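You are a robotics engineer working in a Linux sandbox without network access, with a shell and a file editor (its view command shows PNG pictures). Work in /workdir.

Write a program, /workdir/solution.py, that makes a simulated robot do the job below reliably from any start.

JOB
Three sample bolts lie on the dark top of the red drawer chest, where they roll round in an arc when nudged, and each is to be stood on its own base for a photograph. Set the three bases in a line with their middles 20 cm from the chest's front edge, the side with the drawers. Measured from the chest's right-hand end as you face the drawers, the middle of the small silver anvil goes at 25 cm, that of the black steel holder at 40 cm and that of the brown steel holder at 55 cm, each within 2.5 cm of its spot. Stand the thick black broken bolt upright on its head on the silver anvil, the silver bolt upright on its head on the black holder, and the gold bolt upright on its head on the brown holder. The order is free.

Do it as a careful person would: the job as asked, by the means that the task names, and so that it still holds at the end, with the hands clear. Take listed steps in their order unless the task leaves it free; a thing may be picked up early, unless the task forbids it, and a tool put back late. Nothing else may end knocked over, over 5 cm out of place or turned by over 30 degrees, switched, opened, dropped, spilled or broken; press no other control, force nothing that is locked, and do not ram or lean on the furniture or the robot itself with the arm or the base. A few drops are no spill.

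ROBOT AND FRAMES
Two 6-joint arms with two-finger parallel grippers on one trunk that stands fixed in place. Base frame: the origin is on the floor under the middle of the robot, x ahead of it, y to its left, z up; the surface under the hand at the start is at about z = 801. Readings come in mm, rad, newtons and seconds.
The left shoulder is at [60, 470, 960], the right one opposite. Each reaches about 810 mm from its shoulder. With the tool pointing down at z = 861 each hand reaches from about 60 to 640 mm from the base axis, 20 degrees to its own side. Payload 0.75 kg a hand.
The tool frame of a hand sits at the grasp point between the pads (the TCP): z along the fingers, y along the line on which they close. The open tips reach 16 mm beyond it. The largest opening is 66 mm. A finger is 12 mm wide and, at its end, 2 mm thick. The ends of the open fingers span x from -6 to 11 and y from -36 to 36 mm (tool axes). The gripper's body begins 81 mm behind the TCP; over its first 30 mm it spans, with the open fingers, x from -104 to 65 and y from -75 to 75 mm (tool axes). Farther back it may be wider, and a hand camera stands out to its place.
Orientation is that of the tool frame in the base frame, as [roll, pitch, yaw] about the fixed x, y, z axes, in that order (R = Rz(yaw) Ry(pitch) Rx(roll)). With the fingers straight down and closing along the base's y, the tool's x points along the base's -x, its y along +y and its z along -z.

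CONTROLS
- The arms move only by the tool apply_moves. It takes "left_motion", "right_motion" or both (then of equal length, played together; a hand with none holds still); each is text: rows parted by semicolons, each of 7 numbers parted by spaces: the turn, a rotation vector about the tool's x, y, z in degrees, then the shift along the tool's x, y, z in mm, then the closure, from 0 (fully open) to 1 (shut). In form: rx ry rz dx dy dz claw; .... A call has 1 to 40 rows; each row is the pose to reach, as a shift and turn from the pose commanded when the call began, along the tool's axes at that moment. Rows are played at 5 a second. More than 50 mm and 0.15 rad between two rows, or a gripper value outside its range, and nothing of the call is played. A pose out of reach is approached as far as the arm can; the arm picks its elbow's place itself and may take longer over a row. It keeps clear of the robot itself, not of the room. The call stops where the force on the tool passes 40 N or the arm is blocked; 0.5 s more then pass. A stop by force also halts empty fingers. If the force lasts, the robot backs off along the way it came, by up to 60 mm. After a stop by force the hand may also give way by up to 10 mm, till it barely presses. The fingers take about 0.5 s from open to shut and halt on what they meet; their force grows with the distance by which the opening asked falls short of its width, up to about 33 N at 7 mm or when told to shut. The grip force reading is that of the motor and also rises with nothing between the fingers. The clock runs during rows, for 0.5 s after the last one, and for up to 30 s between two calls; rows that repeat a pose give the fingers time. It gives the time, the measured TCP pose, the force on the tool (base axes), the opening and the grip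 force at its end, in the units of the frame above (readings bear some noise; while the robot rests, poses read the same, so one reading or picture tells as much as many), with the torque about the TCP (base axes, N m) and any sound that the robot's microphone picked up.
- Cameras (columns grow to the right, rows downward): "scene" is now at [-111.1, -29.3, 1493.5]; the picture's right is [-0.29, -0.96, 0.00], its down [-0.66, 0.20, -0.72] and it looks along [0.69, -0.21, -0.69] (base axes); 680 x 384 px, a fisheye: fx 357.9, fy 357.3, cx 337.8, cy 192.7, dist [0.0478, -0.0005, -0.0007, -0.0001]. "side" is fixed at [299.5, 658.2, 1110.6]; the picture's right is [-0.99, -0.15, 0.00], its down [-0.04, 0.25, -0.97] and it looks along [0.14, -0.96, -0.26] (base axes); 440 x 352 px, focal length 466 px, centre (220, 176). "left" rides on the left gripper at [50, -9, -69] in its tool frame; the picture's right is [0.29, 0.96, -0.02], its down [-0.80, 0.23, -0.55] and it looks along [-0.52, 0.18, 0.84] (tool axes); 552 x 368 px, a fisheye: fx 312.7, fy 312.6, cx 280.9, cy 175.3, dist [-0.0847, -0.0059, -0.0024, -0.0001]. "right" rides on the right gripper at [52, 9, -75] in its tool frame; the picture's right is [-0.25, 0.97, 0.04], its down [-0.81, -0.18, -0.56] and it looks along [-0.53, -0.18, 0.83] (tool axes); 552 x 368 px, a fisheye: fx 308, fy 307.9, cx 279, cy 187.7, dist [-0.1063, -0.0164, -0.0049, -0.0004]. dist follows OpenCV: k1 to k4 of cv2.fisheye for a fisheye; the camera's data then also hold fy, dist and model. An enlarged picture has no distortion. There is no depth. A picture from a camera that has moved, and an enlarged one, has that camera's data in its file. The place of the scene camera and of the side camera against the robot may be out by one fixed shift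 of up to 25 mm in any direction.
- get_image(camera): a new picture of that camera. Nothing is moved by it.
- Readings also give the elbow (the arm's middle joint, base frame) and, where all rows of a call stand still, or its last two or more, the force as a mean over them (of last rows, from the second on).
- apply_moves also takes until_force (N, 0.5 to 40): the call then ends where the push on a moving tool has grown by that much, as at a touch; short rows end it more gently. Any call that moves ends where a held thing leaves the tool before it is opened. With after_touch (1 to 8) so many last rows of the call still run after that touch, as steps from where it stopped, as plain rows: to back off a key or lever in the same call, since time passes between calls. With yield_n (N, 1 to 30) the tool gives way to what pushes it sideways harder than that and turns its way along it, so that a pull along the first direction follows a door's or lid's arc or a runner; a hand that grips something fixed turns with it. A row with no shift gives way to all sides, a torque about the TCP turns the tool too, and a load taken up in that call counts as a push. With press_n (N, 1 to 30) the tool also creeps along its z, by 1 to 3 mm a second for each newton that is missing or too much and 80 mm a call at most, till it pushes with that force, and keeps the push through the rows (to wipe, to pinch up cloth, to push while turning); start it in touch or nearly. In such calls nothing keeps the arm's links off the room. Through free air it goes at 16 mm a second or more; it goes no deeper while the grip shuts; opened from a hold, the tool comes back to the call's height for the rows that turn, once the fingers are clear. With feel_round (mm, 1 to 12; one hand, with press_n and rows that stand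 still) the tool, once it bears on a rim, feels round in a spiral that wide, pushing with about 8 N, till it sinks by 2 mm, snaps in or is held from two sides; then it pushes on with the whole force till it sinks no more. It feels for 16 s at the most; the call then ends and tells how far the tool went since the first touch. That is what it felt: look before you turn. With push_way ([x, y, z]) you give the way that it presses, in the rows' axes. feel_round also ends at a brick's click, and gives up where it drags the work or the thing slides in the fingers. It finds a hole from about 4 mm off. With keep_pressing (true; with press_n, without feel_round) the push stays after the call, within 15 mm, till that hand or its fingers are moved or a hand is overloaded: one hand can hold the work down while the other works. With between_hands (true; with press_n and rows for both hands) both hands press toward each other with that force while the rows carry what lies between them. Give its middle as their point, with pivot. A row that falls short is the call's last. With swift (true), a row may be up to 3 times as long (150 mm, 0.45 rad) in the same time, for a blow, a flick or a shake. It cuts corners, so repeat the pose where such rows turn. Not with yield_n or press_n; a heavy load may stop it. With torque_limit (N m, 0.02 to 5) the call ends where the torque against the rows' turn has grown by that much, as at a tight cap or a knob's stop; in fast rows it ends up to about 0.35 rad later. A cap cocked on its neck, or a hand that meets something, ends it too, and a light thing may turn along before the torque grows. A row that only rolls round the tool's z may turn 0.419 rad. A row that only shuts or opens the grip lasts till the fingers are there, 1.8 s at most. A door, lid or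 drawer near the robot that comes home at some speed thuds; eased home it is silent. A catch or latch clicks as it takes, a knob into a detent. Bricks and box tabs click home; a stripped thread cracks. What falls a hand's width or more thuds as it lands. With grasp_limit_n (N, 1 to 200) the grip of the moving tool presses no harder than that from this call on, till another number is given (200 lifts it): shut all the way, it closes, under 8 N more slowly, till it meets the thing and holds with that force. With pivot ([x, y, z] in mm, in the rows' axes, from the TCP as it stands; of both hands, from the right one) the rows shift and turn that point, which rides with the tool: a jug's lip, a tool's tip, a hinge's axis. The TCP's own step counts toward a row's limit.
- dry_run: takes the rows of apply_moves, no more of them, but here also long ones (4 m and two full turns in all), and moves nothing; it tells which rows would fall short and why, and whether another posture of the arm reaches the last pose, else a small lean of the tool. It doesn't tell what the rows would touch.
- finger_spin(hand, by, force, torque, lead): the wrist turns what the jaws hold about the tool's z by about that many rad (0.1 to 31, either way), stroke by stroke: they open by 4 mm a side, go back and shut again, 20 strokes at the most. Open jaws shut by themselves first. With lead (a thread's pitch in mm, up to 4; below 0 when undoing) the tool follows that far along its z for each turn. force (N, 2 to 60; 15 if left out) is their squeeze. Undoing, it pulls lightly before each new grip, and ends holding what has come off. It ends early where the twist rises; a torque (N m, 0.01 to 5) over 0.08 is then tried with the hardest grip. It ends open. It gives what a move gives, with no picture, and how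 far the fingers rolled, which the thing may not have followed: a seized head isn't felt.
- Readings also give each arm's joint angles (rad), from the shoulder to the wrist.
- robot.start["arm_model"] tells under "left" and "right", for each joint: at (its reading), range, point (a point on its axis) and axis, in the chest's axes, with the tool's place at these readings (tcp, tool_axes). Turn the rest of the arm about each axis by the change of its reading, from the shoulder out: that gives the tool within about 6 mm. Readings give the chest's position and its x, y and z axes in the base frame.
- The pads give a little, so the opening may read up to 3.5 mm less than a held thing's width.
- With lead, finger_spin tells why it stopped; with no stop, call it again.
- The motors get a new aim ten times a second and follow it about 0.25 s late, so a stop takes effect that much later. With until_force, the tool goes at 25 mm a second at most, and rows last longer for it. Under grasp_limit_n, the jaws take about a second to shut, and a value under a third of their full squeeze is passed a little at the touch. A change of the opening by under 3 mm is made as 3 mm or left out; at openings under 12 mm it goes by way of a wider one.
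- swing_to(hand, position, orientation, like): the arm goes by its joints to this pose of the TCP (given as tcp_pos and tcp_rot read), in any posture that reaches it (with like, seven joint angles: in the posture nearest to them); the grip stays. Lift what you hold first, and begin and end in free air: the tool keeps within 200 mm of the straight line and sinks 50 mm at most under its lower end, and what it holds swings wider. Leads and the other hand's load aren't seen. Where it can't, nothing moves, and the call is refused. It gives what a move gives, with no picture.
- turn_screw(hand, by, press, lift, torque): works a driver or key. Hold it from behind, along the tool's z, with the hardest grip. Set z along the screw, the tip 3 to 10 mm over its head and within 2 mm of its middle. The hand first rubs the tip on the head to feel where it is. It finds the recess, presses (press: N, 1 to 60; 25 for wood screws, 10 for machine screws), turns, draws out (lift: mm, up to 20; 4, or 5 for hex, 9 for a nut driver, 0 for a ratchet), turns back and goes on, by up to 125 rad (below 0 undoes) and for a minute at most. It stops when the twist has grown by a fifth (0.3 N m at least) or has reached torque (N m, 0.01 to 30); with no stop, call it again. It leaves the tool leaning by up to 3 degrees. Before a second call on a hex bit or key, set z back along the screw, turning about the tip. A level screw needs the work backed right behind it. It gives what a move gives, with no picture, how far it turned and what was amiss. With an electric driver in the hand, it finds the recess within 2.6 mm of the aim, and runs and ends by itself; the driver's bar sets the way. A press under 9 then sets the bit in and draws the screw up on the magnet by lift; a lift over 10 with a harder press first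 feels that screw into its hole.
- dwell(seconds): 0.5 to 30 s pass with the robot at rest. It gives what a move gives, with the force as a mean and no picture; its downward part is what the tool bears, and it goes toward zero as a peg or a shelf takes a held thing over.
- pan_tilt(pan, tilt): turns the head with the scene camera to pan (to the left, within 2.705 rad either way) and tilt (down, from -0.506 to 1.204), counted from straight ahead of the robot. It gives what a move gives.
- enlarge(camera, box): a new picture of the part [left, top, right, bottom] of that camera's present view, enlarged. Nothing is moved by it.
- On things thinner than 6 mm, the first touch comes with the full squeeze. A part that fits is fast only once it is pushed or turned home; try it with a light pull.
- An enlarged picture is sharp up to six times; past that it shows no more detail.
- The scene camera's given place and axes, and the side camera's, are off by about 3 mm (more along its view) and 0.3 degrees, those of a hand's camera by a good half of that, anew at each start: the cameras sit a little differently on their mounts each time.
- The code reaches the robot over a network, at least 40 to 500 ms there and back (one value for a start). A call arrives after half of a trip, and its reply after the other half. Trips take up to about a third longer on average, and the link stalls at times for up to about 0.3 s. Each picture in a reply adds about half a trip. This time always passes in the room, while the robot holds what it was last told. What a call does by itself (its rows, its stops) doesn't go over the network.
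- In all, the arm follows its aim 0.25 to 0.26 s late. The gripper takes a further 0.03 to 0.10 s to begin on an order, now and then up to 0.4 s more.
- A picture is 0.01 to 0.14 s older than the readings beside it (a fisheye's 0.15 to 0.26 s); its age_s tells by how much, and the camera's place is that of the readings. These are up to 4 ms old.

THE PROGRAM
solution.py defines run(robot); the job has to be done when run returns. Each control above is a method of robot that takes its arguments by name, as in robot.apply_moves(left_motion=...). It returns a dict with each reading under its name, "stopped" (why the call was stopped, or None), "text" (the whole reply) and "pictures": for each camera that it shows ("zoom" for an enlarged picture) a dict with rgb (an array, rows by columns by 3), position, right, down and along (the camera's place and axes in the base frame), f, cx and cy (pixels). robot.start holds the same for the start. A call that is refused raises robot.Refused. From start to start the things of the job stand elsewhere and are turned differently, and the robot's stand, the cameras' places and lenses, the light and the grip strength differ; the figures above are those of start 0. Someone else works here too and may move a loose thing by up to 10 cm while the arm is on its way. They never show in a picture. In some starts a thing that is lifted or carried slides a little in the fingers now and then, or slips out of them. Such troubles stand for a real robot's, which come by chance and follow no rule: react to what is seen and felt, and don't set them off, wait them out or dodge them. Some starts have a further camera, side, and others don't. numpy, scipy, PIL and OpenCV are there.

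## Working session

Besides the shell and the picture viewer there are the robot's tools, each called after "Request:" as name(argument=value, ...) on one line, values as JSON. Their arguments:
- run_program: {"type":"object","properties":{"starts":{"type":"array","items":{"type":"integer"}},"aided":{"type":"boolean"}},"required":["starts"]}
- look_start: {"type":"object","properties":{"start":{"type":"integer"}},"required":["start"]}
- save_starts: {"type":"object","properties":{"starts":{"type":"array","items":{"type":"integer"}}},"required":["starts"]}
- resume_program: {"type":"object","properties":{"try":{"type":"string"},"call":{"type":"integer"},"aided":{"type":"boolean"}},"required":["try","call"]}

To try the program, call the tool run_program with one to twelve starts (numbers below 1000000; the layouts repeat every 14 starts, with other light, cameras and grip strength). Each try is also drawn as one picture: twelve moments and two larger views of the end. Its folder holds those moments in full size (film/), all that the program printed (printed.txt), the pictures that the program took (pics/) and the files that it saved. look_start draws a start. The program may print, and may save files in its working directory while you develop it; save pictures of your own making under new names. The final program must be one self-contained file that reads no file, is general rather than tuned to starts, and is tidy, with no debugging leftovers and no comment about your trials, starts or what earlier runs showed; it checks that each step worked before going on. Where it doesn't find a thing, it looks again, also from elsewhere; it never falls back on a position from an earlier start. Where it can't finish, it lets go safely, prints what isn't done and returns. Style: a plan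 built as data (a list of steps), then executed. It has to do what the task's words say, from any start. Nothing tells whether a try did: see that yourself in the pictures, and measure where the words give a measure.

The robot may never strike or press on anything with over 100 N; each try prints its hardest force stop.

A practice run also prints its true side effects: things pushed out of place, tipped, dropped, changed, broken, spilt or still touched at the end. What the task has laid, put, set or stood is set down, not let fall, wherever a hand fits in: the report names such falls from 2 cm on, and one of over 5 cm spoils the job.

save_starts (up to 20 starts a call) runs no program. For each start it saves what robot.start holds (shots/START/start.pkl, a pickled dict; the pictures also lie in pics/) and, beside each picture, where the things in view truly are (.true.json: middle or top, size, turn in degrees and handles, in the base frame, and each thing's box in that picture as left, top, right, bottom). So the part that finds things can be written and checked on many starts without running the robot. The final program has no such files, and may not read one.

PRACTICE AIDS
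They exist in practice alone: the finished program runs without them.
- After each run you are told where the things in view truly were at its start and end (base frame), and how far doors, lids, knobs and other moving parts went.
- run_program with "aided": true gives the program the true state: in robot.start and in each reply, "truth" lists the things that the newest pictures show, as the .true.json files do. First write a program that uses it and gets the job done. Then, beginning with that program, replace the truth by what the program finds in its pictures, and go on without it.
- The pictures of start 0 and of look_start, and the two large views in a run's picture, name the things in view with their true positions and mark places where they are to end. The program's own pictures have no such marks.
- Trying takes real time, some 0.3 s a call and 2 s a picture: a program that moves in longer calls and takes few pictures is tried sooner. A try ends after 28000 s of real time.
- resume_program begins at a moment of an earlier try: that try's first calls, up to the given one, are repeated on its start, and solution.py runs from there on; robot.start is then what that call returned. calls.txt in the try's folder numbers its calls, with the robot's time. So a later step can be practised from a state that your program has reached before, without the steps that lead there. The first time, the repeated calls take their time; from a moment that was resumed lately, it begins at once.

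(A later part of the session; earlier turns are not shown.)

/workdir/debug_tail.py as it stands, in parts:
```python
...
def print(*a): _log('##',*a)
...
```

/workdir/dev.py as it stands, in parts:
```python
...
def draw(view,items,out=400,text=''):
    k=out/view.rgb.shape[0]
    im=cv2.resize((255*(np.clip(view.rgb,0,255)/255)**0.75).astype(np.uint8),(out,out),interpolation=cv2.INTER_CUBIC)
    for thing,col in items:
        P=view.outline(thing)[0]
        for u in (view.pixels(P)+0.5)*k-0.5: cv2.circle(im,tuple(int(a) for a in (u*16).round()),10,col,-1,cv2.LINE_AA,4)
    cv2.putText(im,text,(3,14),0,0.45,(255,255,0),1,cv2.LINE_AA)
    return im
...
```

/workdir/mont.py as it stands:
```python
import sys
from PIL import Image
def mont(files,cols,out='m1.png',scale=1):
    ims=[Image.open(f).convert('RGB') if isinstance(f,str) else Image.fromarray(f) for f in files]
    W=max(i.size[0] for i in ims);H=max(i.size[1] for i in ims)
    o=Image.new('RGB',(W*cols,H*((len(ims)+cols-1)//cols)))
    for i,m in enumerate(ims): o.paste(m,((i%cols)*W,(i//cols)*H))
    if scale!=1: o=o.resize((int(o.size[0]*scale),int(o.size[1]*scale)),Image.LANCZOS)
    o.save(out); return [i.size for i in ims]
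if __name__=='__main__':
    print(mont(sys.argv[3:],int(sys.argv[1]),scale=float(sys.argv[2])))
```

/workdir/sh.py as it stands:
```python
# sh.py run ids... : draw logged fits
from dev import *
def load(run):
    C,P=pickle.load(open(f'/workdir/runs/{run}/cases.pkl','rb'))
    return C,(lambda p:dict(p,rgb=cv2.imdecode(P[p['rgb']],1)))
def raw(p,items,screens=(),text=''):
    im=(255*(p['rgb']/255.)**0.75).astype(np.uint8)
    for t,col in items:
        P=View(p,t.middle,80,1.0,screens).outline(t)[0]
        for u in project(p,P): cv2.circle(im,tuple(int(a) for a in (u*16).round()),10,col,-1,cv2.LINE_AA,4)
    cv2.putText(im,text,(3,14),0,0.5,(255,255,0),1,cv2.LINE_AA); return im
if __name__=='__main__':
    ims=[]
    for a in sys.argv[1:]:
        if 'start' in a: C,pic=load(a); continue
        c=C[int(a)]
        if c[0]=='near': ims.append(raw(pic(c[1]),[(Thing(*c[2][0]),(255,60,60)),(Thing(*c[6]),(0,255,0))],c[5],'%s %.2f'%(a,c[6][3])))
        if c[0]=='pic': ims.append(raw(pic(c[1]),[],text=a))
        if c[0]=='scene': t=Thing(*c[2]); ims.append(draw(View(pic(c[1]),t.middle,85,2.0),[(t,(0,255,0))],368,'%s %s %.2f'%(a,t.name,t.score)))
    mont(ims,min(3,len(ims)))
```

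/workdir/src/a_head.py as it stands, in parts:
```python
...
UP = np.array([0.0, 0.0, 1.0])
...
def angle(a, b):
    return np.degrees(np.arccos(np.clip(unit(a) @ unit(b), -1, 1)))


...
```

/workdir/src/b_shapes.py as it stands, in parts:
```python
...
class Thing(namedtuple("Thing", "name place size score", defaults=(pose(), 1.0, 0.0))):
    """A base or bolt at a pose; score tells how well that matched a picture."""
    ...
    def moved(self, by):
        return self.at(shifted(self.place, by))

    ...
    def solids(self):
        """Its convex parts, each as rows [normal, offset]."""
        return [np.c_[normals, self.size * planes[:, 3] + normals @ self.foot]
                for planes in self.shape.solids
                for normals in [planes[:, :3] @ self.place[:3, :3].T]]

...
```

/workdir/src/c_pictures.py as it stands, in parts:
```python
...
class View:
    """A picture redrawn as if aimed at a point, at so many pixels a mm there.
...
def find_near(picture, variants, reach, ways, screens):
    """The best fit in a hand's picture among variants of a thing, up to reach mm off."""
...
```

```bash
cd /workdir && ./rep 009 3 '!! call' | cut -c1-170; ./rep 009 4 '!! call' | cut -c1-170; ./rep 009 5 '!! call'| cut -c1-170
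```

```text
== 009_start3
77.3 fit#100 sight brown holder reach 48 score 0.08 d [-20.8 -35.6 41.6]
77.3 fit#101 sight brown holder reach 80 score 0.06 d [-3.4 -84.7 24.4]
77.3 ## the left hand does not see the brown holder where it was
84.0 off [('brown', '-93.9 -35.7 0.')]
116.6 !! call 105 apply_moves stopped in row 2 (right hand): the force on the tool passed its limit at 40 N (the readings are from
116.6 ## the right arm stopped: stopped in row 2 (right hand): the force on the tool passed its limit at 40 N (the readings are fr
121.6 !! call 109 swing_to stopped (right hand): the force on the tool passed its limit at 40 N (the readings are from after the s
121.6 ## the right arm stopped: stopped (right hand): the force on the tool passed its limit at 40 N (the readings are from after 
126.3 !! call 113 swing_to stopped (right hand): the force on the tool passed its limit at 40 N (the readings are from after the s
126.3 ## the right arm stopped: stopped (right hand): the force on the tool passed its limit at 40 N (the readings are from after 
131.2 !! call 117 swing_to stopped (right hand): the force on the tool passed its limit at 40 N (the readings are from after the s
131.2 ## the right arm stopped: stopped (right hand): the force on the tool passed its limit at 40 N (the readings are from after 
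135.8 !! call 121 swing_to stopped (right hand): the force on the tool passed its limit at 40 N (the readings are from after the s
135.8 ## the right arm stopped: stopped (right hand): the force on the tool passed its limit at 40 N (the readings are from after 
140.5 !! call 125 swing_to stopped (right hand): the force on the tool passed its limit at 40 N (the readings are from after the s
140.5 ## the right arm stopped: stopped (right hand): the force on the tool passed its limit at 40 N (the readings are from after 
145.2 !! call 129 swing_to stopped (right hand): the force on the tool passed its limit at 40 N (the readings are from after the s
145.2 ## the right arm stopped: stopped (right hand): the force on the tool passed its limit at 40 N (the readings are from after 
149.9 !! call 133 swing_to stopped (right hand): the force on the tool passed its limit at 40 N (the readings are from after the s
149.9 ## the right arm stopped: stopped (right hand): the force on the tool passed its limit at 40 N (the readings are from after 
154.7 !! call 137 swing_to stopped (right hand): the force on the tool passed its limit at 40 N (the readings are from after the s
154.7 ## the right arm stopped: stopped (right hand): the force on the tool passed its limit at 40 N (the readings are from after 
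227.4 ## the left hand cannot go straight on
232.8 ## move the gold bolt to a handier place
304.6 ## the left arm refused a move: it found no way there; nothing moved
328.9 ## the gold bolt does not stand squarely on the brown holder
402.3 fit#497 sight brown holder reach 5 score 0.19 d [-1.4 -1.3 -0.9]
434.4 off [('gold', '-1.4 2.4 0.')]
616.6 ## Done: each bolt stands on its base.
== 009_start4
107.1 still_there#107 brown holder False 0.54
135.7 !! call 88 apply_moves stopped in row 5 (left hand): the force on the tool passed its limit at 40 N (the readings are from a
135.7 ## the left arm stopped: stopped in row 5 (left hand): the force on the tool passed its limit at 40 N (the readings are from
141.9 !! call 92 swing_to stopped (left hand): the force on the tool passed its limit at 40 N (the readings are from after the sto
141.9 ## the left arm stopped: stopped (left hand): the force on the tool passed its limit at 40 N (the readings are from after th
148.1 !! call 96 swing_to stopped (left hand): the force on the tool passed its limit at 40 N (the readings are from after the sto
148.1 ## the left arm stopped: stopped (left hand): the force on the tool passed its limit at 40 N (the readings are from after th
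154.3 !! call 100 swing_to stopped (left hand): the force on the tool passed its limit at 40 N (the readings are from after the st
154.3 ## the left arm stopped: stopped (left hand): the force on the tool passed its limit at 40 N (the readings are from after th
160.5 !! call 104 swing_to stopped (left hand): the force on the tool passed its limit at 45 N (the readings are from after the st
160.5 ## the left arm stopped: stopped (left hand): the force on the tool passed its limit at 45 N (the readings are from after th
166.3 !! call 108 swing_to stopped (left hand): the force on the tool passed its limit at 40 N (the readings are from after the st
166.3 ## the left arm stopped: stopped (left hand): the force on the tool passed its limit at 40 N (the readings are from after th
173.5 !! call 113 swing_to stopped (left hand): the force on the tool passed its limit at 40 N (the readings are from after the st
173.5 ## the left arm stopped: stopped (left hand): the force on the tool passed its limit at 40 N (the readings are from after th
247.8 !! call 163 apply_moves stopped in row 1 (right hand): the held thing left the tool; the commanded pose is now the measured 
247.8 ## the right arm stopped: stopped in row 1 (right hand): the held thing left the tool; the commanded pose is now the measure
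297.9 !! call 200 apply_moves stopped in row 2 (left hand): the force on the tool passed its limit at 40 N (the readings are from 
297.9 ## the left arm stopped: stopped in row 2 (left hand): the force on the tool passed its limit at 40 N (the readings are from
564.7 ## the silver bolt does not stand squarely on the black holder
608.0 off [('silve', '-0.6 3.6 -0.')]
806.2 fit#776 sight anvil reach 5 score 0.43 d [-0.3 -0.2 -1.1]
833.6 ## the broken bolt does not stand squarely on the anvil
928.3 fit#898 sight anvil reach 5 score 0.30 d [0.7 0.6 0.8]
957.9 ## Done: each bolt stands on its base.
== 009_start5
178.3 ## the gold bolt does not stand squarely on the brown holder
269.0 ## the gold bolt does not stand squarely on the brown holder
567.2 ## Done: each bolt stands on its base.
```

```bash
cd /workdir && W=200 ./lg 009_start5 158 182 ; echo; W=200 ./lg 009_start5 255 272
```

```text
158.8 fit#199 held gold bolt reach 13 score 0.66 d [-0.7 0.5 -0.] rot [0. -0.1 0.1]
158.8 load at 30.0 [0.6 -1.5 -1.8] slant 16.0 side -1.3 w 19.2
158.8 fit#200 sight brown holder reach 14 score 0.77 d [-1. 1.3 -1.2] rot [-0.7 -0.6 -0.]
158.8 hand left offs [0.6 -0.1 0. -2.5 0.9 1.9] shift [-4.3 13.7 -9.5] twist [0.2 -0.7 -0.5] foot-top [8.8 55.5 -5.4] tilt [0.6 -1.1]
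160.4 glide l by [-0.3 -3.1 17.3] miss [-0.3 0.9 -11.3] [0.5 0.7 0.1] z 874.1 lead [-1 -55 -8 6 -8 -5] F [1.4, 0.5, -11.7]
161.7 glide l by [0.3 -0.9 11.3] miss [-0. -1. 2.2] [-0.1 -0.3 -0.3] z 887.6 lead [-2 -53 -6 -5 -6 3] F [2.8, -2.7, -13.0]
163.7 glide l by [-8.8 -50.8 -4.2] miss [-0.4 2.4 -1.8] [0.3 0.4 0.3] z 881.5 lead [-3 -12 -13 6 -9 -4] F [-10.3, 13.3, 3.4]
164.7 glide l by [0.4 -2.4 1.8] miss [-0.3 0.2 -1.2] [0.1 0.1 0.] z 882.2 lead [-2 -13 -14 7 -14 -5] F [-9.6, 11.5, 3.0]
165.9 fit#208 held gold bolt reach 13 score 0.70 d [0.3 -0.1 0.] rot [0. -0. -0.2]
165.9 load at 30.0 [0.5 -1.4 -1.5] slant 16.0 side -1.4 w 19.2
165.9 fit#209 sight brown holder reach 5 score 0.80 d [0.6 0.3 -0.3] rot [-0.3 -0.1 -0.]
165.9 hand left offs [0.6 -0.1 0.2 -2.3 0.8 1.8] shift [-4. 12.7 -8.] twist [0.1 -0.6 -0.4] foot-top [-0.6 -0.3 9.2] tilt [0.1 -0.4]
167.3 glide l by [0.5 0.6 -5.2] miss [-0.4 0.9 0.] [-0.1 -0. 0.2] z 877.4 lead [4 -11 1 11 -9 -6] F [1.5, -3.2, 3.7]
168.4 fit#214 held gold bolt reach 13 score 0.70 d [0.3 -0.2 -0.2] rot [0.2 0.3 0.2]
168.4 load at 30.2 [0.4 -1.4 -1.2] slant 15.6 side -1.3 w 19.2
168.4 fit#215 sight brown holder reach 5 score 0.77 d [-0.2 -0.6 0.7] rot [-0.1 0.2 0.]
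168.4 hand left offs [0.6 -0.1 0.3 -2.3 0.8 1.9] shift [-4.3 12.8 -8.6] twist [0.1 -0.6 -0.2] foot-top [-0.6 1.3 2.8] tilt [0.1 -0.3]
169.8 glide l by [0.6 -1.1 1.2] miss [-0.8 0.4 -0.6] [0.2 0.1 -0.1] z 876.9 lead [4 -9 -17 7 -11 -6] F [-9.7, 11.0, 3.6]
170.9 fit#220 held gold bolt reach 13 score 0.71 d [-0. 0.5 -0.4] rot [0.1 0.2 -0.1]
170.9 load at 30.6 [0.5 -1.1 -1.6] slant 15.4 side -1.2 w 19.2
170.9 fit#221 sight brown holder reach 5 score 0.76 d [-0.8 0.3 -0.7] rot [0.1 -0. -0.]
170.9 hand left offs [0.7 -0.1 0.2 -2.3 0.8 1.9] shift [-4. 12.4 -8.1] twist [0.1 -0.6 -0.3] foot-top [-0.3 0.7 3.7] tilt [0.4 -0.2]
172.3 glide l by [0.1 -0.6 -2.] miss [0.4 -0.2 -1.4] [0.1 0.2 -0.1] z 874.3 lead [3 -12 -15 3 -16 -3] F [-10.3, 10.6, 5.5]
173.3 glide l by [-0.4 0.2 -2.] miss [1.7 1.3 0.5] [-0.3 -0.2 0.5] z 872.8 lead [2 -14 0 13 -7 -7] F [2.9, -2.2, 3.6]
174.3 glide l by [-1.7 -1.3 -2.] miss [0.2 0.4 1.5] [0.1 -0.5 -0.2] z 872.3 lead [1 -12 -2 7 -1 -10] F [1.9, -1.7, 1.5]
175.3 glide l by [-0.2 -0.4 -2.] miss [0.2 -0.4 2.5] [-0.4 -0.2 -0.2] z 872.8 lead [-1 -9 -15 -6 2 0] F [-11.0, 11.6, 5.0]
176.3 glide l by [-0.2 0.4 -2.] miss [1.4 -0.1 2.4] [-0.2 -0.1 0.6] z 873.2 lead [1 -7 -10 15 1 -16] F [-9.4, 11.7, 4.6]
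178.3 fit#231 held gold bolt reach 13 score 0.70 d [3.4 -1.8 -1.1] rot [2.9 6.3 -0.1]
178.3 load at 31.5 [-0.2 -0.4 1.6] slant 8.6 side 0.7 w 19.1
178.3 fit#232 sight brown holder reach 5 score 0.77 d [0.5 0.2 0.2] rot [-0.4 -0.3 0.]
178.3 hand left offs [0.6 -0.1 0.3 -2.3 0.9 1.9] shift [-3.5 11.9 -7.4] twist [0.1 -0.3 -0.2] foot-top [-0.2 -1.1 -1.8] tilt [6.4 -3.1]
178.3 ## the gold bolt does not stand squarely on the brown holder
179.9 grip 0.0 19.1 21.0 moved [0. 0. 0.]
181.3 glide l by [0. 0. 25.] miss [0.4 1. -2.2] [-0.1 0.2 0.3] z 895.7 lead [2 -57 3 1 -6 4] F [10.2, -11.7, -12.9]

255.8 glide l by [-8.2 -50.2 -4.7] miss [1.3 1.7 -2.] [-0.2 0.1 -0.1] z 880.2 lead [-7 -13 -13 -18 -6 18] F [-10.3, 13.7, 3.2]
256.9 glide l by [-1.3 -1.7 2.] miss [-0.8 0.3 -3.2] [0.2 0.3 0.] z 878.9 lead [-6 -54 -15 -16 -6 17] F [0.6, 0.9, -12.5]
257.9 glide l by [0.8 -0.3 3.2] miss [-1.2 -1. -1.1] [0.6 -0.4 -0.3] z 881.0 lead [-3 -56 -15 7 -7 2] F [-2.0, 1.2, -11.1]
259.0 fit#322 held gold bolt reach 13 score 0.71 d [0.1 0.3 -0.3] rot [-0.2 -0.3 0.2]
259.0 load at 29.1 [0.3 -1.3 -1.1] slant 15.7 side -0.6 w 19.1
259.0 fit#323 sight brown holder reach 5 score 0.81 d [-0.1 0.7 -1.2] rot [-0.2 -0. 0.]
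259.0 hand left offs [0.6 -0.2 0.1 -2.4 1.1 1.9] shift [-4.3 12.7 -9.7] twist [0.1 -0.7 -0.3] foot-top [-0.7 -1.4 9.7] tilt [-0.6 -0.6]
260.4 glide l by [1. 1.7 -5.7] miss [0.6 0.1 0.3] [0.1 0. -0.] z 876.8 lead [1 -13 4 7 -16 -10] F [0.2, -1.5, 3.2]
261.4 fit#328 held gold bolt reach 13 score 0.71 d [-0.1 -0.2 0.3] rot [0. 0.1 -0.1]
261.4 load at 28.8 [0.3 -1.5 -1.1] slant 15.6 side -0.6 w 19.1
261.4 fit#329 sight brown holder reach 5 score 0.78 d [-0.2 -0.5 -0.1] rot [-0.2 0.1 0.]
261.4 hand left offs [0.6 -0.2 0.1 -2.5 1.1 2.] shift [-4.3 12.7 -9.5] twist [0.1 -0.6 -0.2] foot-top [0.5 0.5 4.7] tilt [0.1 -0.3]
262.9 glide l by [-0.5 -0.3 -2.] miss [-0.5 0.4 -0.4] [-0.1 0.1 -0.1] z 874.4 lead [0 -12 1 -2 -14 -2] F [2.0, -3.7, 3.6]
263.9 glide l by [0.5 -0.4 -2.] miss [2. 2. -0.1] [-0.4 0.4 0.9] z 872.3 lead [-1 -12 -14 6 -13 -3] F [-8.8, 12.8, 4.6]
265.0 glide l by [-2. -2. -2.] miss [0.4 -0.1 0.8] [-0.2 -0.2 -0.1] z 871.1 lead [-2 -13 -14 0 -8 2] F [-8.1, 9.1, 4.0]
266.0 glide l by [-0.4 0.1 -2.] miss [1.1 -0.3 2.4] [-0.3 -0.4 0.] z 871.5 lead [-3 -12 -11 -2 0 4] F [-9.4, 11.3, 6.6]
267.0 glide l by [-1.1 0.3 -2.] miss [1.2 -0. 1.8] [0.2 -0.8 0.] z 871.3 lead [-3 -13 3 2 7 -12] F [0.9, 0.9, 2.8]
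269.0 fit#339 held gold bolt reach 13 score 0.68 d [3.1 -1.5 -2.4] rot [2.7 5.9 0.5]
269.0 load at 31.0 [-0.3 -0.8 1.6] slant 9.4 side 1.1 w 19.2
269.0 fit#340 sight brown holder reach 5 score 0.82 d [-0.3 -0.2 -0.4] rot [-0.4 -0.4 0.]
269.0 hand left offs [0.7 -0.2 0.2 -2.5 1.1 2.] shift [-3.5 12.3 -8.2] twist [0. -0.2 -0.1] foot-top [0.9 -0.2 -2.8] tilt [6.2 -2.6]
269.0 ## the gold bolt does not stand squarely on the brown holder
270.6 grip 0.0 19.2 21.1 moved [0. 0. 0.]
```

```bash
cd /workdir && python sh.py 009_start5 220 231 232 328 339 340 && W=200 ./lg 009_start5 180 190 'load at' ; W=200 ./lg 009_start5 345 365 | tail -22
```

```text
189.4 load at 30.4 [0.5 -1.2 -1.7] slant 15.4 side -1.1 w 19.1
349.3 load at 30.3 [0.2 -1.4 -0.6] slant 20.2 side -0.2 w 19.1
349.3 fit#427 sight brown holder reach 5 score 0.73 d [-1.6 0.4 -1.7] rot [-0.3 0.1 0.]
349.3 hand left offs [0.7 -0.4 0.1 -2.6 1.2 2.1] shift [-4.6 13.5 -10.5] twist [0.1 -0.9 -0.3] foot-top [0.9 -0.5 11.5] tilt [0.1 -0.3]
350.8 glide l by [-1. 0.7 -7.5] miss [-1.6 -0.6 0.2] [-0. 0.1 -0.2] z 878.3 lead [-2 -11 -2 -2 -7 4] F [3.1, -2.5, 3.7]
351.8 glide l by [1.6 0.6 -0.2] miss [-1. 0.1 -3.1] [0.3 0.2 0.] z 875.0 lead [3 -14 -15 0 -9 4] F [-10.2, 10.7, 3.3]
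352.8 glide l by [1. -0.1 3.1] miss [0. 0.9 -2.7] [0.2 0.1 0.1] z 875.4 lead [3 -56 -16 7 -8 -2] F [-0.2, -0.1, -10.8]
353.8 glide l by [-0. -0.9 2.7] miss [1.5 -0.3 1.8] [0. -0.1 0.2] z 879.9 lead [3 -56 -11 22 -11 -17] F [-1.0, 1.6, -12.0]
354.9 fit#435 held gold bolt reach 13 score 0.68 d [0.4 0.4 0.] rot [0.2 0.4 -0.2]
354.9 load at 30.3 [0.2 -0.9 -0.6] slant 19.7 side -0.2 w 19.1
354.9 fit#436 sight brown holder reach 5 score 0.76 d [0.6 1.2 0.3] rot [0.1 -0. 0.]
354.9 hand left offs [0.6 -0.4 0.1 -2.5 1.3 2.] shift [-5.1 12.8 -11.] twist [0.1 -0.9 -0.3] foot-top [1. -0.9 5.5] tilt [0.3 -0.2]
356.5 glide l by [-1.2 1. -1.5] miss [0.2 -2.6 3.1] [-0.1 -0.4 -0.5] z 881.2 lead [4 -55 5 8 -14 -12] F [11.4, -14.2, -9.3]
357.6 glide l by [-0.2 2.6 -3.1] miss [0.8 1.5 -0.1] [0.2 -0.1 0.2] z 877.9 lead [2 -54 3 7 -13 -5] F [11.2, -14.3, -9.8]
358.6 glide l by [-0.8 -1.5 0.1] miss [-1.2 -0.2 -0.7] [0. 0.3 0.1] z 877.3 lead [0 -53 -12 17 -5 -16] F [-0.6, 2.0, -10.7]
359.8 glide l by [1.2 0.2 0.7] miss [-0.4 -0.9 0.9] [0. -0.1 -0.3] z 878.9 lead [3 -52 -11 11 -14 -13] F [-0.1, -0.4, -8.6]
360.9 fit#444 held gold bolt reach 13 score 0.65 d [0.2 -0.6 -0.2] rot [0.2 0.4 -0.]
360.9 load at 30.5 [0. -1.2 -0.1] slant 19.3 side -0.0 w 19.1
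360.9 fit#445 sight brown holder reach 5 score 0.80 d [0. -0.4 -0.] rot [-0. -0.1 0.]
360.9 hand left offs [0.6 -0.4 0.1 -2.5 1.2 2.] shift [-4.9 13.1 -10.9] twist [0.1 -0.8 -0.3] foot-top [0.5 -1.2 5.9] tilt [0.2 0.2]
362.3 glide l by [-0.7 1.1 -1.9] miss [1.1 1.5 -1.3] [-0.2 -0. 0.3] z 876.9 lead [-2 -17 1 -3 -1 6] F [3.0, -2.2, 3.0]
363.3 glide l by [-1.1 -1.5 1.3] miss [0.3 0.6 -1.6] [0.3 -0.2 -0.2] z 876.7 lead [-4 -55 -13 -15 2 10] F [-4.6, 3.6, -8.7]
364.3 glide l by [-0.3 -0.6 1.6] miss [0.4 -0.5 -1.1] [0.1 0.3 0.3] z 877.1 lead [-2 -58 -7 6 -4 -6] F [-2.7, 3.3, -10.0]
```

View /workdir/m1.png

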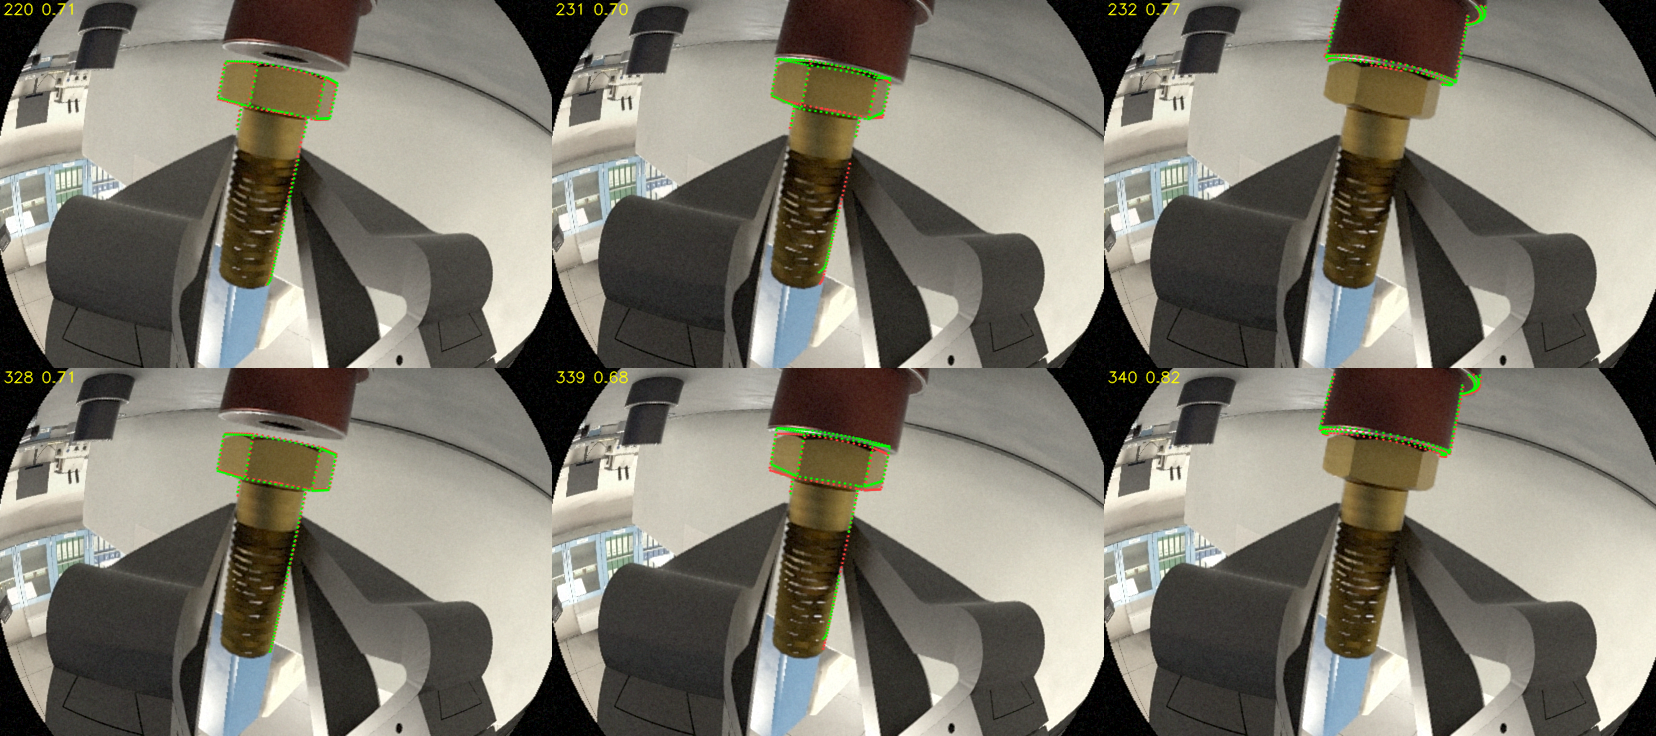

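```bash
cd /workdir && cat dev.py | head -40; cat > t10.py <<'E'
from sh import *
np.set_printoptions(precision=1,suppress=True,linewidth=200)
for run in sorted(glob.glob('/workdir/runs/*/cases.pkl')):
    run=run.split('/')[-2]
    if run<sys.argv[1]: continue
    C,pic=load(run); N=[(i,c) for i,c in enumerate(C) if c[0]=='near']
    for (i,a),(j,b) in zip(N,N[1:]):
        if len(a[2])>3 and b[3]==5 and a[1]['rgb']==b[1]['rgb']:
            V=[Thing(*v) for v in a[2]]; base=Thing(*b[2][0]); old=Thing(*a[6]); gap=(V[0].foot-base.top)[2]
            if gap>2.0 and angle(old.axis,V[0].axis)<1.5: continue
            out=[]
            for lift,grow in ((3,1.0),(0,1.1)):
                f=find_near(pic(a[1]),V,a[3],a[4],a[5]+base._replace(size=base.size*grow).moved(lift*UP).solids())
                out+=['| %.2f %.1f'%(f.score,angle(f.axis,V[0].axis)),f.foot-V[0].foot]
            plane=[np.array([[0,0,1,base.top[2]+3.5]])]
            f=find_near(pic(a[1]),V,a[3],a[4],a[5]+[np.array([[*n,n@V[0].foot+d] for n,d in zip(np.vstack([np.eye(3),-np.eye(3)]),(24,24,3-gap,24,24,3))])])
            out+=['| %.2f %.1f'%(f.score,angle(f.axis,V[0].axis)),f.foot-V[0].foot]
            print(run[2:],i,V[0].name[:4],'gap %.1f'%gap,'old %.2f %.1f'%(old.score,angle(old.axis,V[0].axis)),old.foot-V[0].foot,*out)
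E
python t10.py 008
```

```text
import glob,pickle,sys,time
exec(compile(''.join(open(f).read() for f in sorted(glob.glob('/workdir/src/*.py'))),'src','exec'))
from mont import mont
from explib import named
np.set_printoptions(precision=2,suppress=True,linewidth=200)
NM={'anvil':'anvil','black':'black holder','brown':'brown holder','broken':'broken bolt','silver':'silver bolt','gold':'gold bolt'}
def draw(view,items,out=400,text=''):
    k=out/view.rgb.shape[0]
    im=cv2.resize((255*(np.clip(view.rgb,0,255)/255)**0.75).astype(np.uint8),(out,out),interpolation=cv2.INTER_CUBIC)
    for thing,col in items:
        P=view.outline(thing)[0]
        for u in (view.pixels(P)+0.5)*k-0.5: cv2.circle(im,tuple(int(a) for a in (u*16).round()),10,col,-1,cv2.LINE_AA,4)
    cv2.putText(im,text,(3,14),0,0.45,(255,255,0),1,cv2.LINE_AA)
    return im
class FakeCam:
    def __init__(s,n):
        s.L=pickle.load(open(f'/workdir/runs/00{3 if n in(0,1,3) else 4}_start{n}/log.pkl','rb')); s.start=s.L[0][2]; s.T=named(s.L[4][2]['truth'])
    def pan_tilt(s,**k): pass
    def dwell(s,**k): pass
    def get_image(s,camera): return s.L[4][2]
    def enlarge(s,camera,box):
        if box[2]-box[0]>300: return s.L[5][2]
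        c=np.reshape(box,(2,2)).mean(0)
        return min((e for e in s.L[8:15] if e[0]=='enlarge'),key=lambda e:np.abs(np.reshape(e[1]['box'],(2,2)).mean(0)-c).max())[2]
8_start0 256 gold gap -0.8 old 0.76 0.9 [-0.3  0.4  0.2] | 0.81 0.9 [-0.1  0.3  0.5] | 0.81 0.9 [-0.   0.2  0.5] | 0.81 0.9 [-0.1  0.3  0.5]
8_start0 329 silv gap 0.4 old 0.77 0.2 [-0.1 -0.2 -0.6] | 0.78 0.3 [-0.1 -0.2 -0.5] | 0.80 0.2 [-0.2 -0.3 -0.7] | 0.82 0.2 [-0.2 -0.3 -0.7]
8_start0 357 silv gap -0.8 old 0.78 0.2 [0.1 0.2 0.2] | 0.80 0.1 [0.2 0.3 0.3] | 0.81 0.1 [0.3 0.3 0.3] | 0.81 0.2 [0.3 0.3 0.3]
8_start0 560 brok gap -0.3 old 0.76 0.4 [ 0.  -0.1  0. ] | 0.75 0.1 [ 0.3 -0.   0.2] | 0.75 0.1 [ 0.3 -0.   0.2] | 0.80 0.2 [ 0.3 -0.   0.2]
8_start1 232 gold gap -1.7 old 0.75 0.9 [-0.3  0.9  0.6] | 0.79 0.7 [0.3 0.4 1. ] | 0.79 0.7 [0.3 0.4 1.1] | 0.79 0.7 [0.3 0.4 1.1]
8_start1 338 silv gap -0.7 old 0.72 1.8 [-1.1 -0.2 -0.6] | 0.72 0.1 [-0.6 -0.1 -0.1] | 0.75 3.1 [-1.  -0.1 -0.6] | 0.79 5.8 [-1.4 -0.2 -1.1]
8_start1 551 brok gap 1.0 old 0.69 0.2 [-0.3  0.1  0.1] | 0.71 0.2 [-0.3  0.2  0.2] | 0.71 0.2 [-0.3  0.2  0.2] | 0.78 0.8 [-0.1  0.2  0.2]
8_start1 577 brok gap -0.8 old 0.72 1.2 [-0.8 -0.4  0.5] | 0.73 1.2 [-0.8 -0.4  0.5] | 0.73 1.3 [-0.8 -0.4  0.5] | 0.80 1.8 [-0.8 -0.4  0.4]
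8_start2 230 gold gap -0.3 old 0.66 1.1 [-0.1  0.3 -0.2] | 0.70 1.0 [ 0.4 -0.   0.2] | 0.70 1.6 [ 0.4 -0.   0.1] | 0.70 1.0 [ 0.4 -0.   0.2]
8_start2 573 silv gap 4.1 old 0.55 8.7 [-1.6 -0.7 -1.4] | 0.55 8.7 [-1.6 -0.7 -1.4] | 0.60 0.2 [-0.   0.4 -0.3] | 0.55 8.7 [-1.6 -0.7 -1.4]
8_start2 582 silv gap 2.6 old 0.64 8.6 [1.3 0.3 1.3] | 0.65 8.6 [1.2 0.3 1.3] | 0.66 1.1 [ 0.  -0.5 -0.3] | 0.65 8.6 [1.2 0.3 1.3]
8_start2 592 silv gap -0.2 old 0.60 0.6 [0.6 0.8 0.1] | 0.60 8.6 [-0.8 -0.1 -0.9] | 0.64 10.4 [-1.4 -0.4 -1.3] | 0.63 8.4 [-0.8 -0.1 -0.8]
8_start2 846 brok gap 0.1 old 0.67 1.1 [-0.7 -0.6 -0.2] | 0.68 1.1 [-0.7 -0.6 -0.1] | 0.68 1.1 [-0.7 -0.6 -0.1] | 0.75 1.5 [-0.7 -0.6  0. ]
9_start2 203 gold gap 8.1 old 0.70 3.2 [-0.9  0.3 -0.3] | 0.70 3.2 [-0.9  0.3 -0.3] | 0.70 3.2 [-0.9  0.3 -0.3] | 0.70 3.2 [-0.9  0.3 -0.3]
9_start2 229 gold gap -0.8 old 0.73 0.5 [-0.2 -0.1  0.4] | 0.73 0.4 [-0.3 -0.   0.3] | 0.72 0.4 [-0.2 -0.1  0.3] | 0.72 0.4 [-0.2 -0.1  0.3]
9_start2 326 silv gap -1.9 old 0.67 3.1 [ 0.3  0.1 -0. ] | 0.58 0.2 [0.8 0.4 0.6] | 0.53 6.9 [-3.4 -4.2 -2.3] | 0.53 0.3 [0.8 0.5 0.7]
9_start2 464 brok gap 0.5 old 0.72 0.1 [-0.4  0.1  0. ] | 0.72 0.1 [-0.4  0.1  0. ] | 0.72 0.1 [-0.4  0.1  0. ] | 0.81 0.5 [-0.3  0.2  0.2]
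9_start2 483 brok gap -0.2 old 0.71 0.3 [ 0.1 -0.2  0.2] | 0.71 0.3 [ 0.1 -0.2  0.2] | 0.71 0.3 [ 0.1 -0.2  0.2] | 0.81 0.3 [ 0.2 -0.1  0.3]
9_start3 409 gold gap 0.1 old 0.64 10.0 [-1.5  0.3 -1.8] | 0.77 7.8 [-0.9  0.1 -0.2] | 0.77 7.9 [-1.   0.2 -0.2] | 0.77 7.8 [-0.9  0.1 -0.2]
9_start3 529 gold gap -0.6 old 0.78 0.1 [-0.4  0.2 -0. ] | 0.82 0.0 [-0.2 -0.   0.1] | 0.81 0.1 [-0.2 -0.1  0.1] | 0.82 0.0 [-0.2 -0.   0.1]
9_start3 596 silv gap 11.4 old 0.63 7.3 [-4.2 -0.6 -2.3] | 0.63 7.3 [-4.2 -0.6 -2.3] | 0.63 7.3 [-4.2 -0.6 -2.3] | 0.63 7.3 [-4.2 -0.6 -2.3]
9_start3 620 silv gap -1.4 old 0.66 0.4 [-0.  -0.2  0.4] | 0.48 0.7 [ 0.5 -0.1  0.7] | 0.50 0.8 [ 0.6 -0.1  0.7] | 0.52 0.8 [ 0.6 -0.1  0.7]
9_start3 744 brok gap 11.1 old 0.65 4.7 [0.8 0.8 1. ] | 0.65 4.7 [0.8 0.8 1. ] | 0.65 4.7 [0.8 0.8 1. ] | 0.65 4.7 [0.8 0.8 1. ]
9_start3 750 brok gap 9.5 old 0.69 3.4 [-0.6 -0.5 -0.3] | 0.69 3.4 [-0.6 -0.5 -0.3] | 0.69 3.4 [-0.6 -0.5 -0.3] | 0.69 3.4 [-0.6 -0.5 -0.3]
9_start3 756 brok gap 10.1 old 0.67 4.4 [0.8 0.2 0.6] | 0.67 4.4 [0.8 0.2 0.6] | 0.67 4.4 [0.8 0.2 0.6] | 0.67 4.4 [0.8 0.2 0.6]
9_start3 764 brok gap 3.6 old 0.67 6.8 [-1.  -0.1 -1.3] | 0.67 6.8 [-1.  -0.1 -1.3] | 0.67 6.8 [-1.  -0.1 -1.3] | 0.68 6.7 [-1.  -0.1 -1.3]
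9_start3 773 brok gap 3.4 old 0.69 5.3 [0.5 0.5 1.1] | 0.69 5.3 [0.5 0.5 1.1] | 0.69 5.3 [0.5 0.5 1.1] | 0.69 5.3 [0.5 0.5 1.1]
9_start3 780 brok gap 4.5 old 0.70 2.0 [-0.3 -0.6 -0.2] | 0.70 2.0 [-0.3 -0.6 -0.2] | 0.70 2.0 [-0.3 -0.6 -0.2] | 0.70 1.9 [-0.3 -0.6 -0.2]
9_start3 791 brok gap -0.5 old 0.71 1.8 [-1.2 -1.  -0.4] | 0.71 1.8 [-1.2 -1.  -0.4] | 0.71 1.8 [-1.2 -1.  -0.4] | 0.82 3.0 [-1.2 -1.  -0.5]
9_start4 429 gold gap 0.6 old 0.70 0.4 [ 0.4 -0.1  0.6] | 0.78 1.2 [0.3 0.  0.4] | 0.78 1.2 [0.3 0.  0.4] | 0.78 1.2 [0.3 0.  0.4]
9_start4 496 silv gap 10.7 old 0.59 1.5 [-0.2 -0.3  0.3] | 0.59 1.5 [-0.2 -0.3  0.3] | 0.59 1.5 [-0.2 -0.3  0.3] | 0.59 1.5 [-0.2 -0.3  0.3]
9_start4 502 silv gap 8.4 old 0.59 3.2 [0.4 0.7 0.5] | 0.59 3.2 [0.4 0.7 0.5] | 0.59 3.2 [0.4 0.7 0.5] | 0.59 3.2 [0.4 0.7 0.5]
9_start4 508 silv gap 9.9 old 0.56 4.7 [ 0.  -0.1 -1. ] | 0.56 4.7 [ 0.  -0.1 -1. ] | 0.56 4.7 [ 0.  -0.1 -1. ] | 0.56 4.7 [ 0.  -0.1 -1. ]
9_start4 534 silv gap -1.1 old 0.68 9.4 [-0.5  0.3 -2.2] | 0.61 6.8 [-0.4  0.3 -1.6] | 0.55 2.3 [ 3.5  0.8 -0.2] | 0.62 2.9 [ 0.3  0.1 -0.5]
9_start4 621 silv gap 11.1 old 0.66 5.0 [ 0.3 -0.3  1.2] | 0.66 5.0 [ 0.3 -0.3  1.2] | 0.66 5.0 [ 0.3 -0.3  1.2] | 0.66 5.0 [ 0.3 -0.3  1.2]
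9_start4 627 silv gap 8.3 old 0.57 3.2 [-0.1 -0.  -0.8] | 0.57 3.2 [-0.1 -0.  -0.8] | 0.57 3.2 [-0.1 -0.  -0.8] | 0.57 3.2 [-0.1 -0.  -0.8]
9_start4 651 silv gap -1.4 old 0.66 5.0 [-1.5 -0.5 -1.5] | 0.62 5.4 [-1.7 -0.4 -1.4] | 0.58 1.6 [-0.9 -0.2 -0.4] | 0.62 1.7 [-0.9 -0.2 -0.4]
9_start4 784 brok gap 3.4 old 0.67 8.0 [-1.8  0.1 -1.9] | 0.67 8.0 [-1.8  0.1 -1.9] | 0.67 8.0 [-1.8  0.1 -1.9] | 0.68 8.1 [-1.8  0.1 -1.9]
9_start4 791 brok gap 3.7 old 0.68 3.4 [ 0.8 -0.5  1.1] | 0.68 3.4 [ 0.8 -0.5  1.1] | 0.68 3.4 [ 0.8 -0.5  1.1] | 0.68 3.4 [ 0.8 -0.5  1.1]
9_start4 798 brok gap 3.5 old 0.68 5.7 [1.2 0.3 0.7] | 0.68 5.7 [1.2 0.3 0.7] | 0.68 5.7 [1.2 0.3 0.7] | 0.68 5.7 [1.2 0.3 0.7]
9_start4 809 brok gap -0.2 old 0.67 6.7 [-2.1  0.1 -1.2] | 0.67 6.7 [-2.1  0.1 -1.2] | 0.67 6.7 [-2.1  0.1 -1.2] | 0.79 4.3 [-1.2  0.1 -0.1]
9_start4 913 brok gap -0.4 old 0.75 1.6 [-0.6 -0.2 -0.1] | 0.75 1.6 [-0.6 -0.2 -0.1] | 0.75 1.6 [-0.6 -0.2 -0.1] | 0.85 1.7 [-0.4 -0.2 -0. ]
9_start5 231 gold gap -0.7 old 0.70 7.0 [-0.6 -0.  -0.8] | 0.76 1.8 [ 0.1 -0.2  0.2] | 0.76 1.8 [ 0.1 -0.2  0.3] | 0.76 1.8 [ 0.1 -0.2  0.2]
9_start5 339 gold gap -1.0 old 0.68 6.4 [-0.6  0.2 -2.2] | 0.77 1.0 [ 0.4 -0.3  0.2] | 0.75 2.9 [ 0.2 -0.2 -0.2] | 0.77 1.0 [ 0.4 -0.3  0.2]
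9_start5 464 gold gap -1.2 old 0.63 0.9 [-0.2  0.1 -0. ] | 0.66 1.0 [-0.2  0.1 -0. ] | 0.67 0.9 [-0.2  0.1 -0. ] | 0.67 0.9 [-0.2  0.1 -0. ]
9_start5 547 silv gap -1.5 old 0.66 0.7 [0.8 0.1 0.3] | 0.66 1.4 [ 0.7  0.2 -0. ] | 0.58 1.3 [1.1 0.2 0. ] | 0.63 1.4 [ 0.9  0.2 -0. ]
9_start5 700 brok gap -0.5 old 0.71 1.7 [ 0.6 -0.1 -0.2] | 0.71 1.7 [ 0.6 -0.1 -0.2] | 0.71 1.7 [ 0.6 -0.1 -0.2] | 0.81 1.9 [ 0.7 -0.  -0.1]
```

```bash
cd /workdir && cat > sh2.py <<'E'
from sh import *
ims=[]
for a in sys.argv[1:]:
    if 'start' in a: C,pic=load(a); continue
    c=C[int(a)]; t=Thing(*c[6]); v=View(pic(c[1]),t.middle,55,3.0,c[5])
    ims.append(draw(v,[(Thing(*c[2][0]),(255,60,60)),(t,(0,255,0))],560,'%s %.2f'%(a,t.score)))
mont(ims,min(3,len(ims)))
E
python sh2.py 008_start2 573 009_start3 409 596 764 009_start4 784 809
```

```text
(no output)
```

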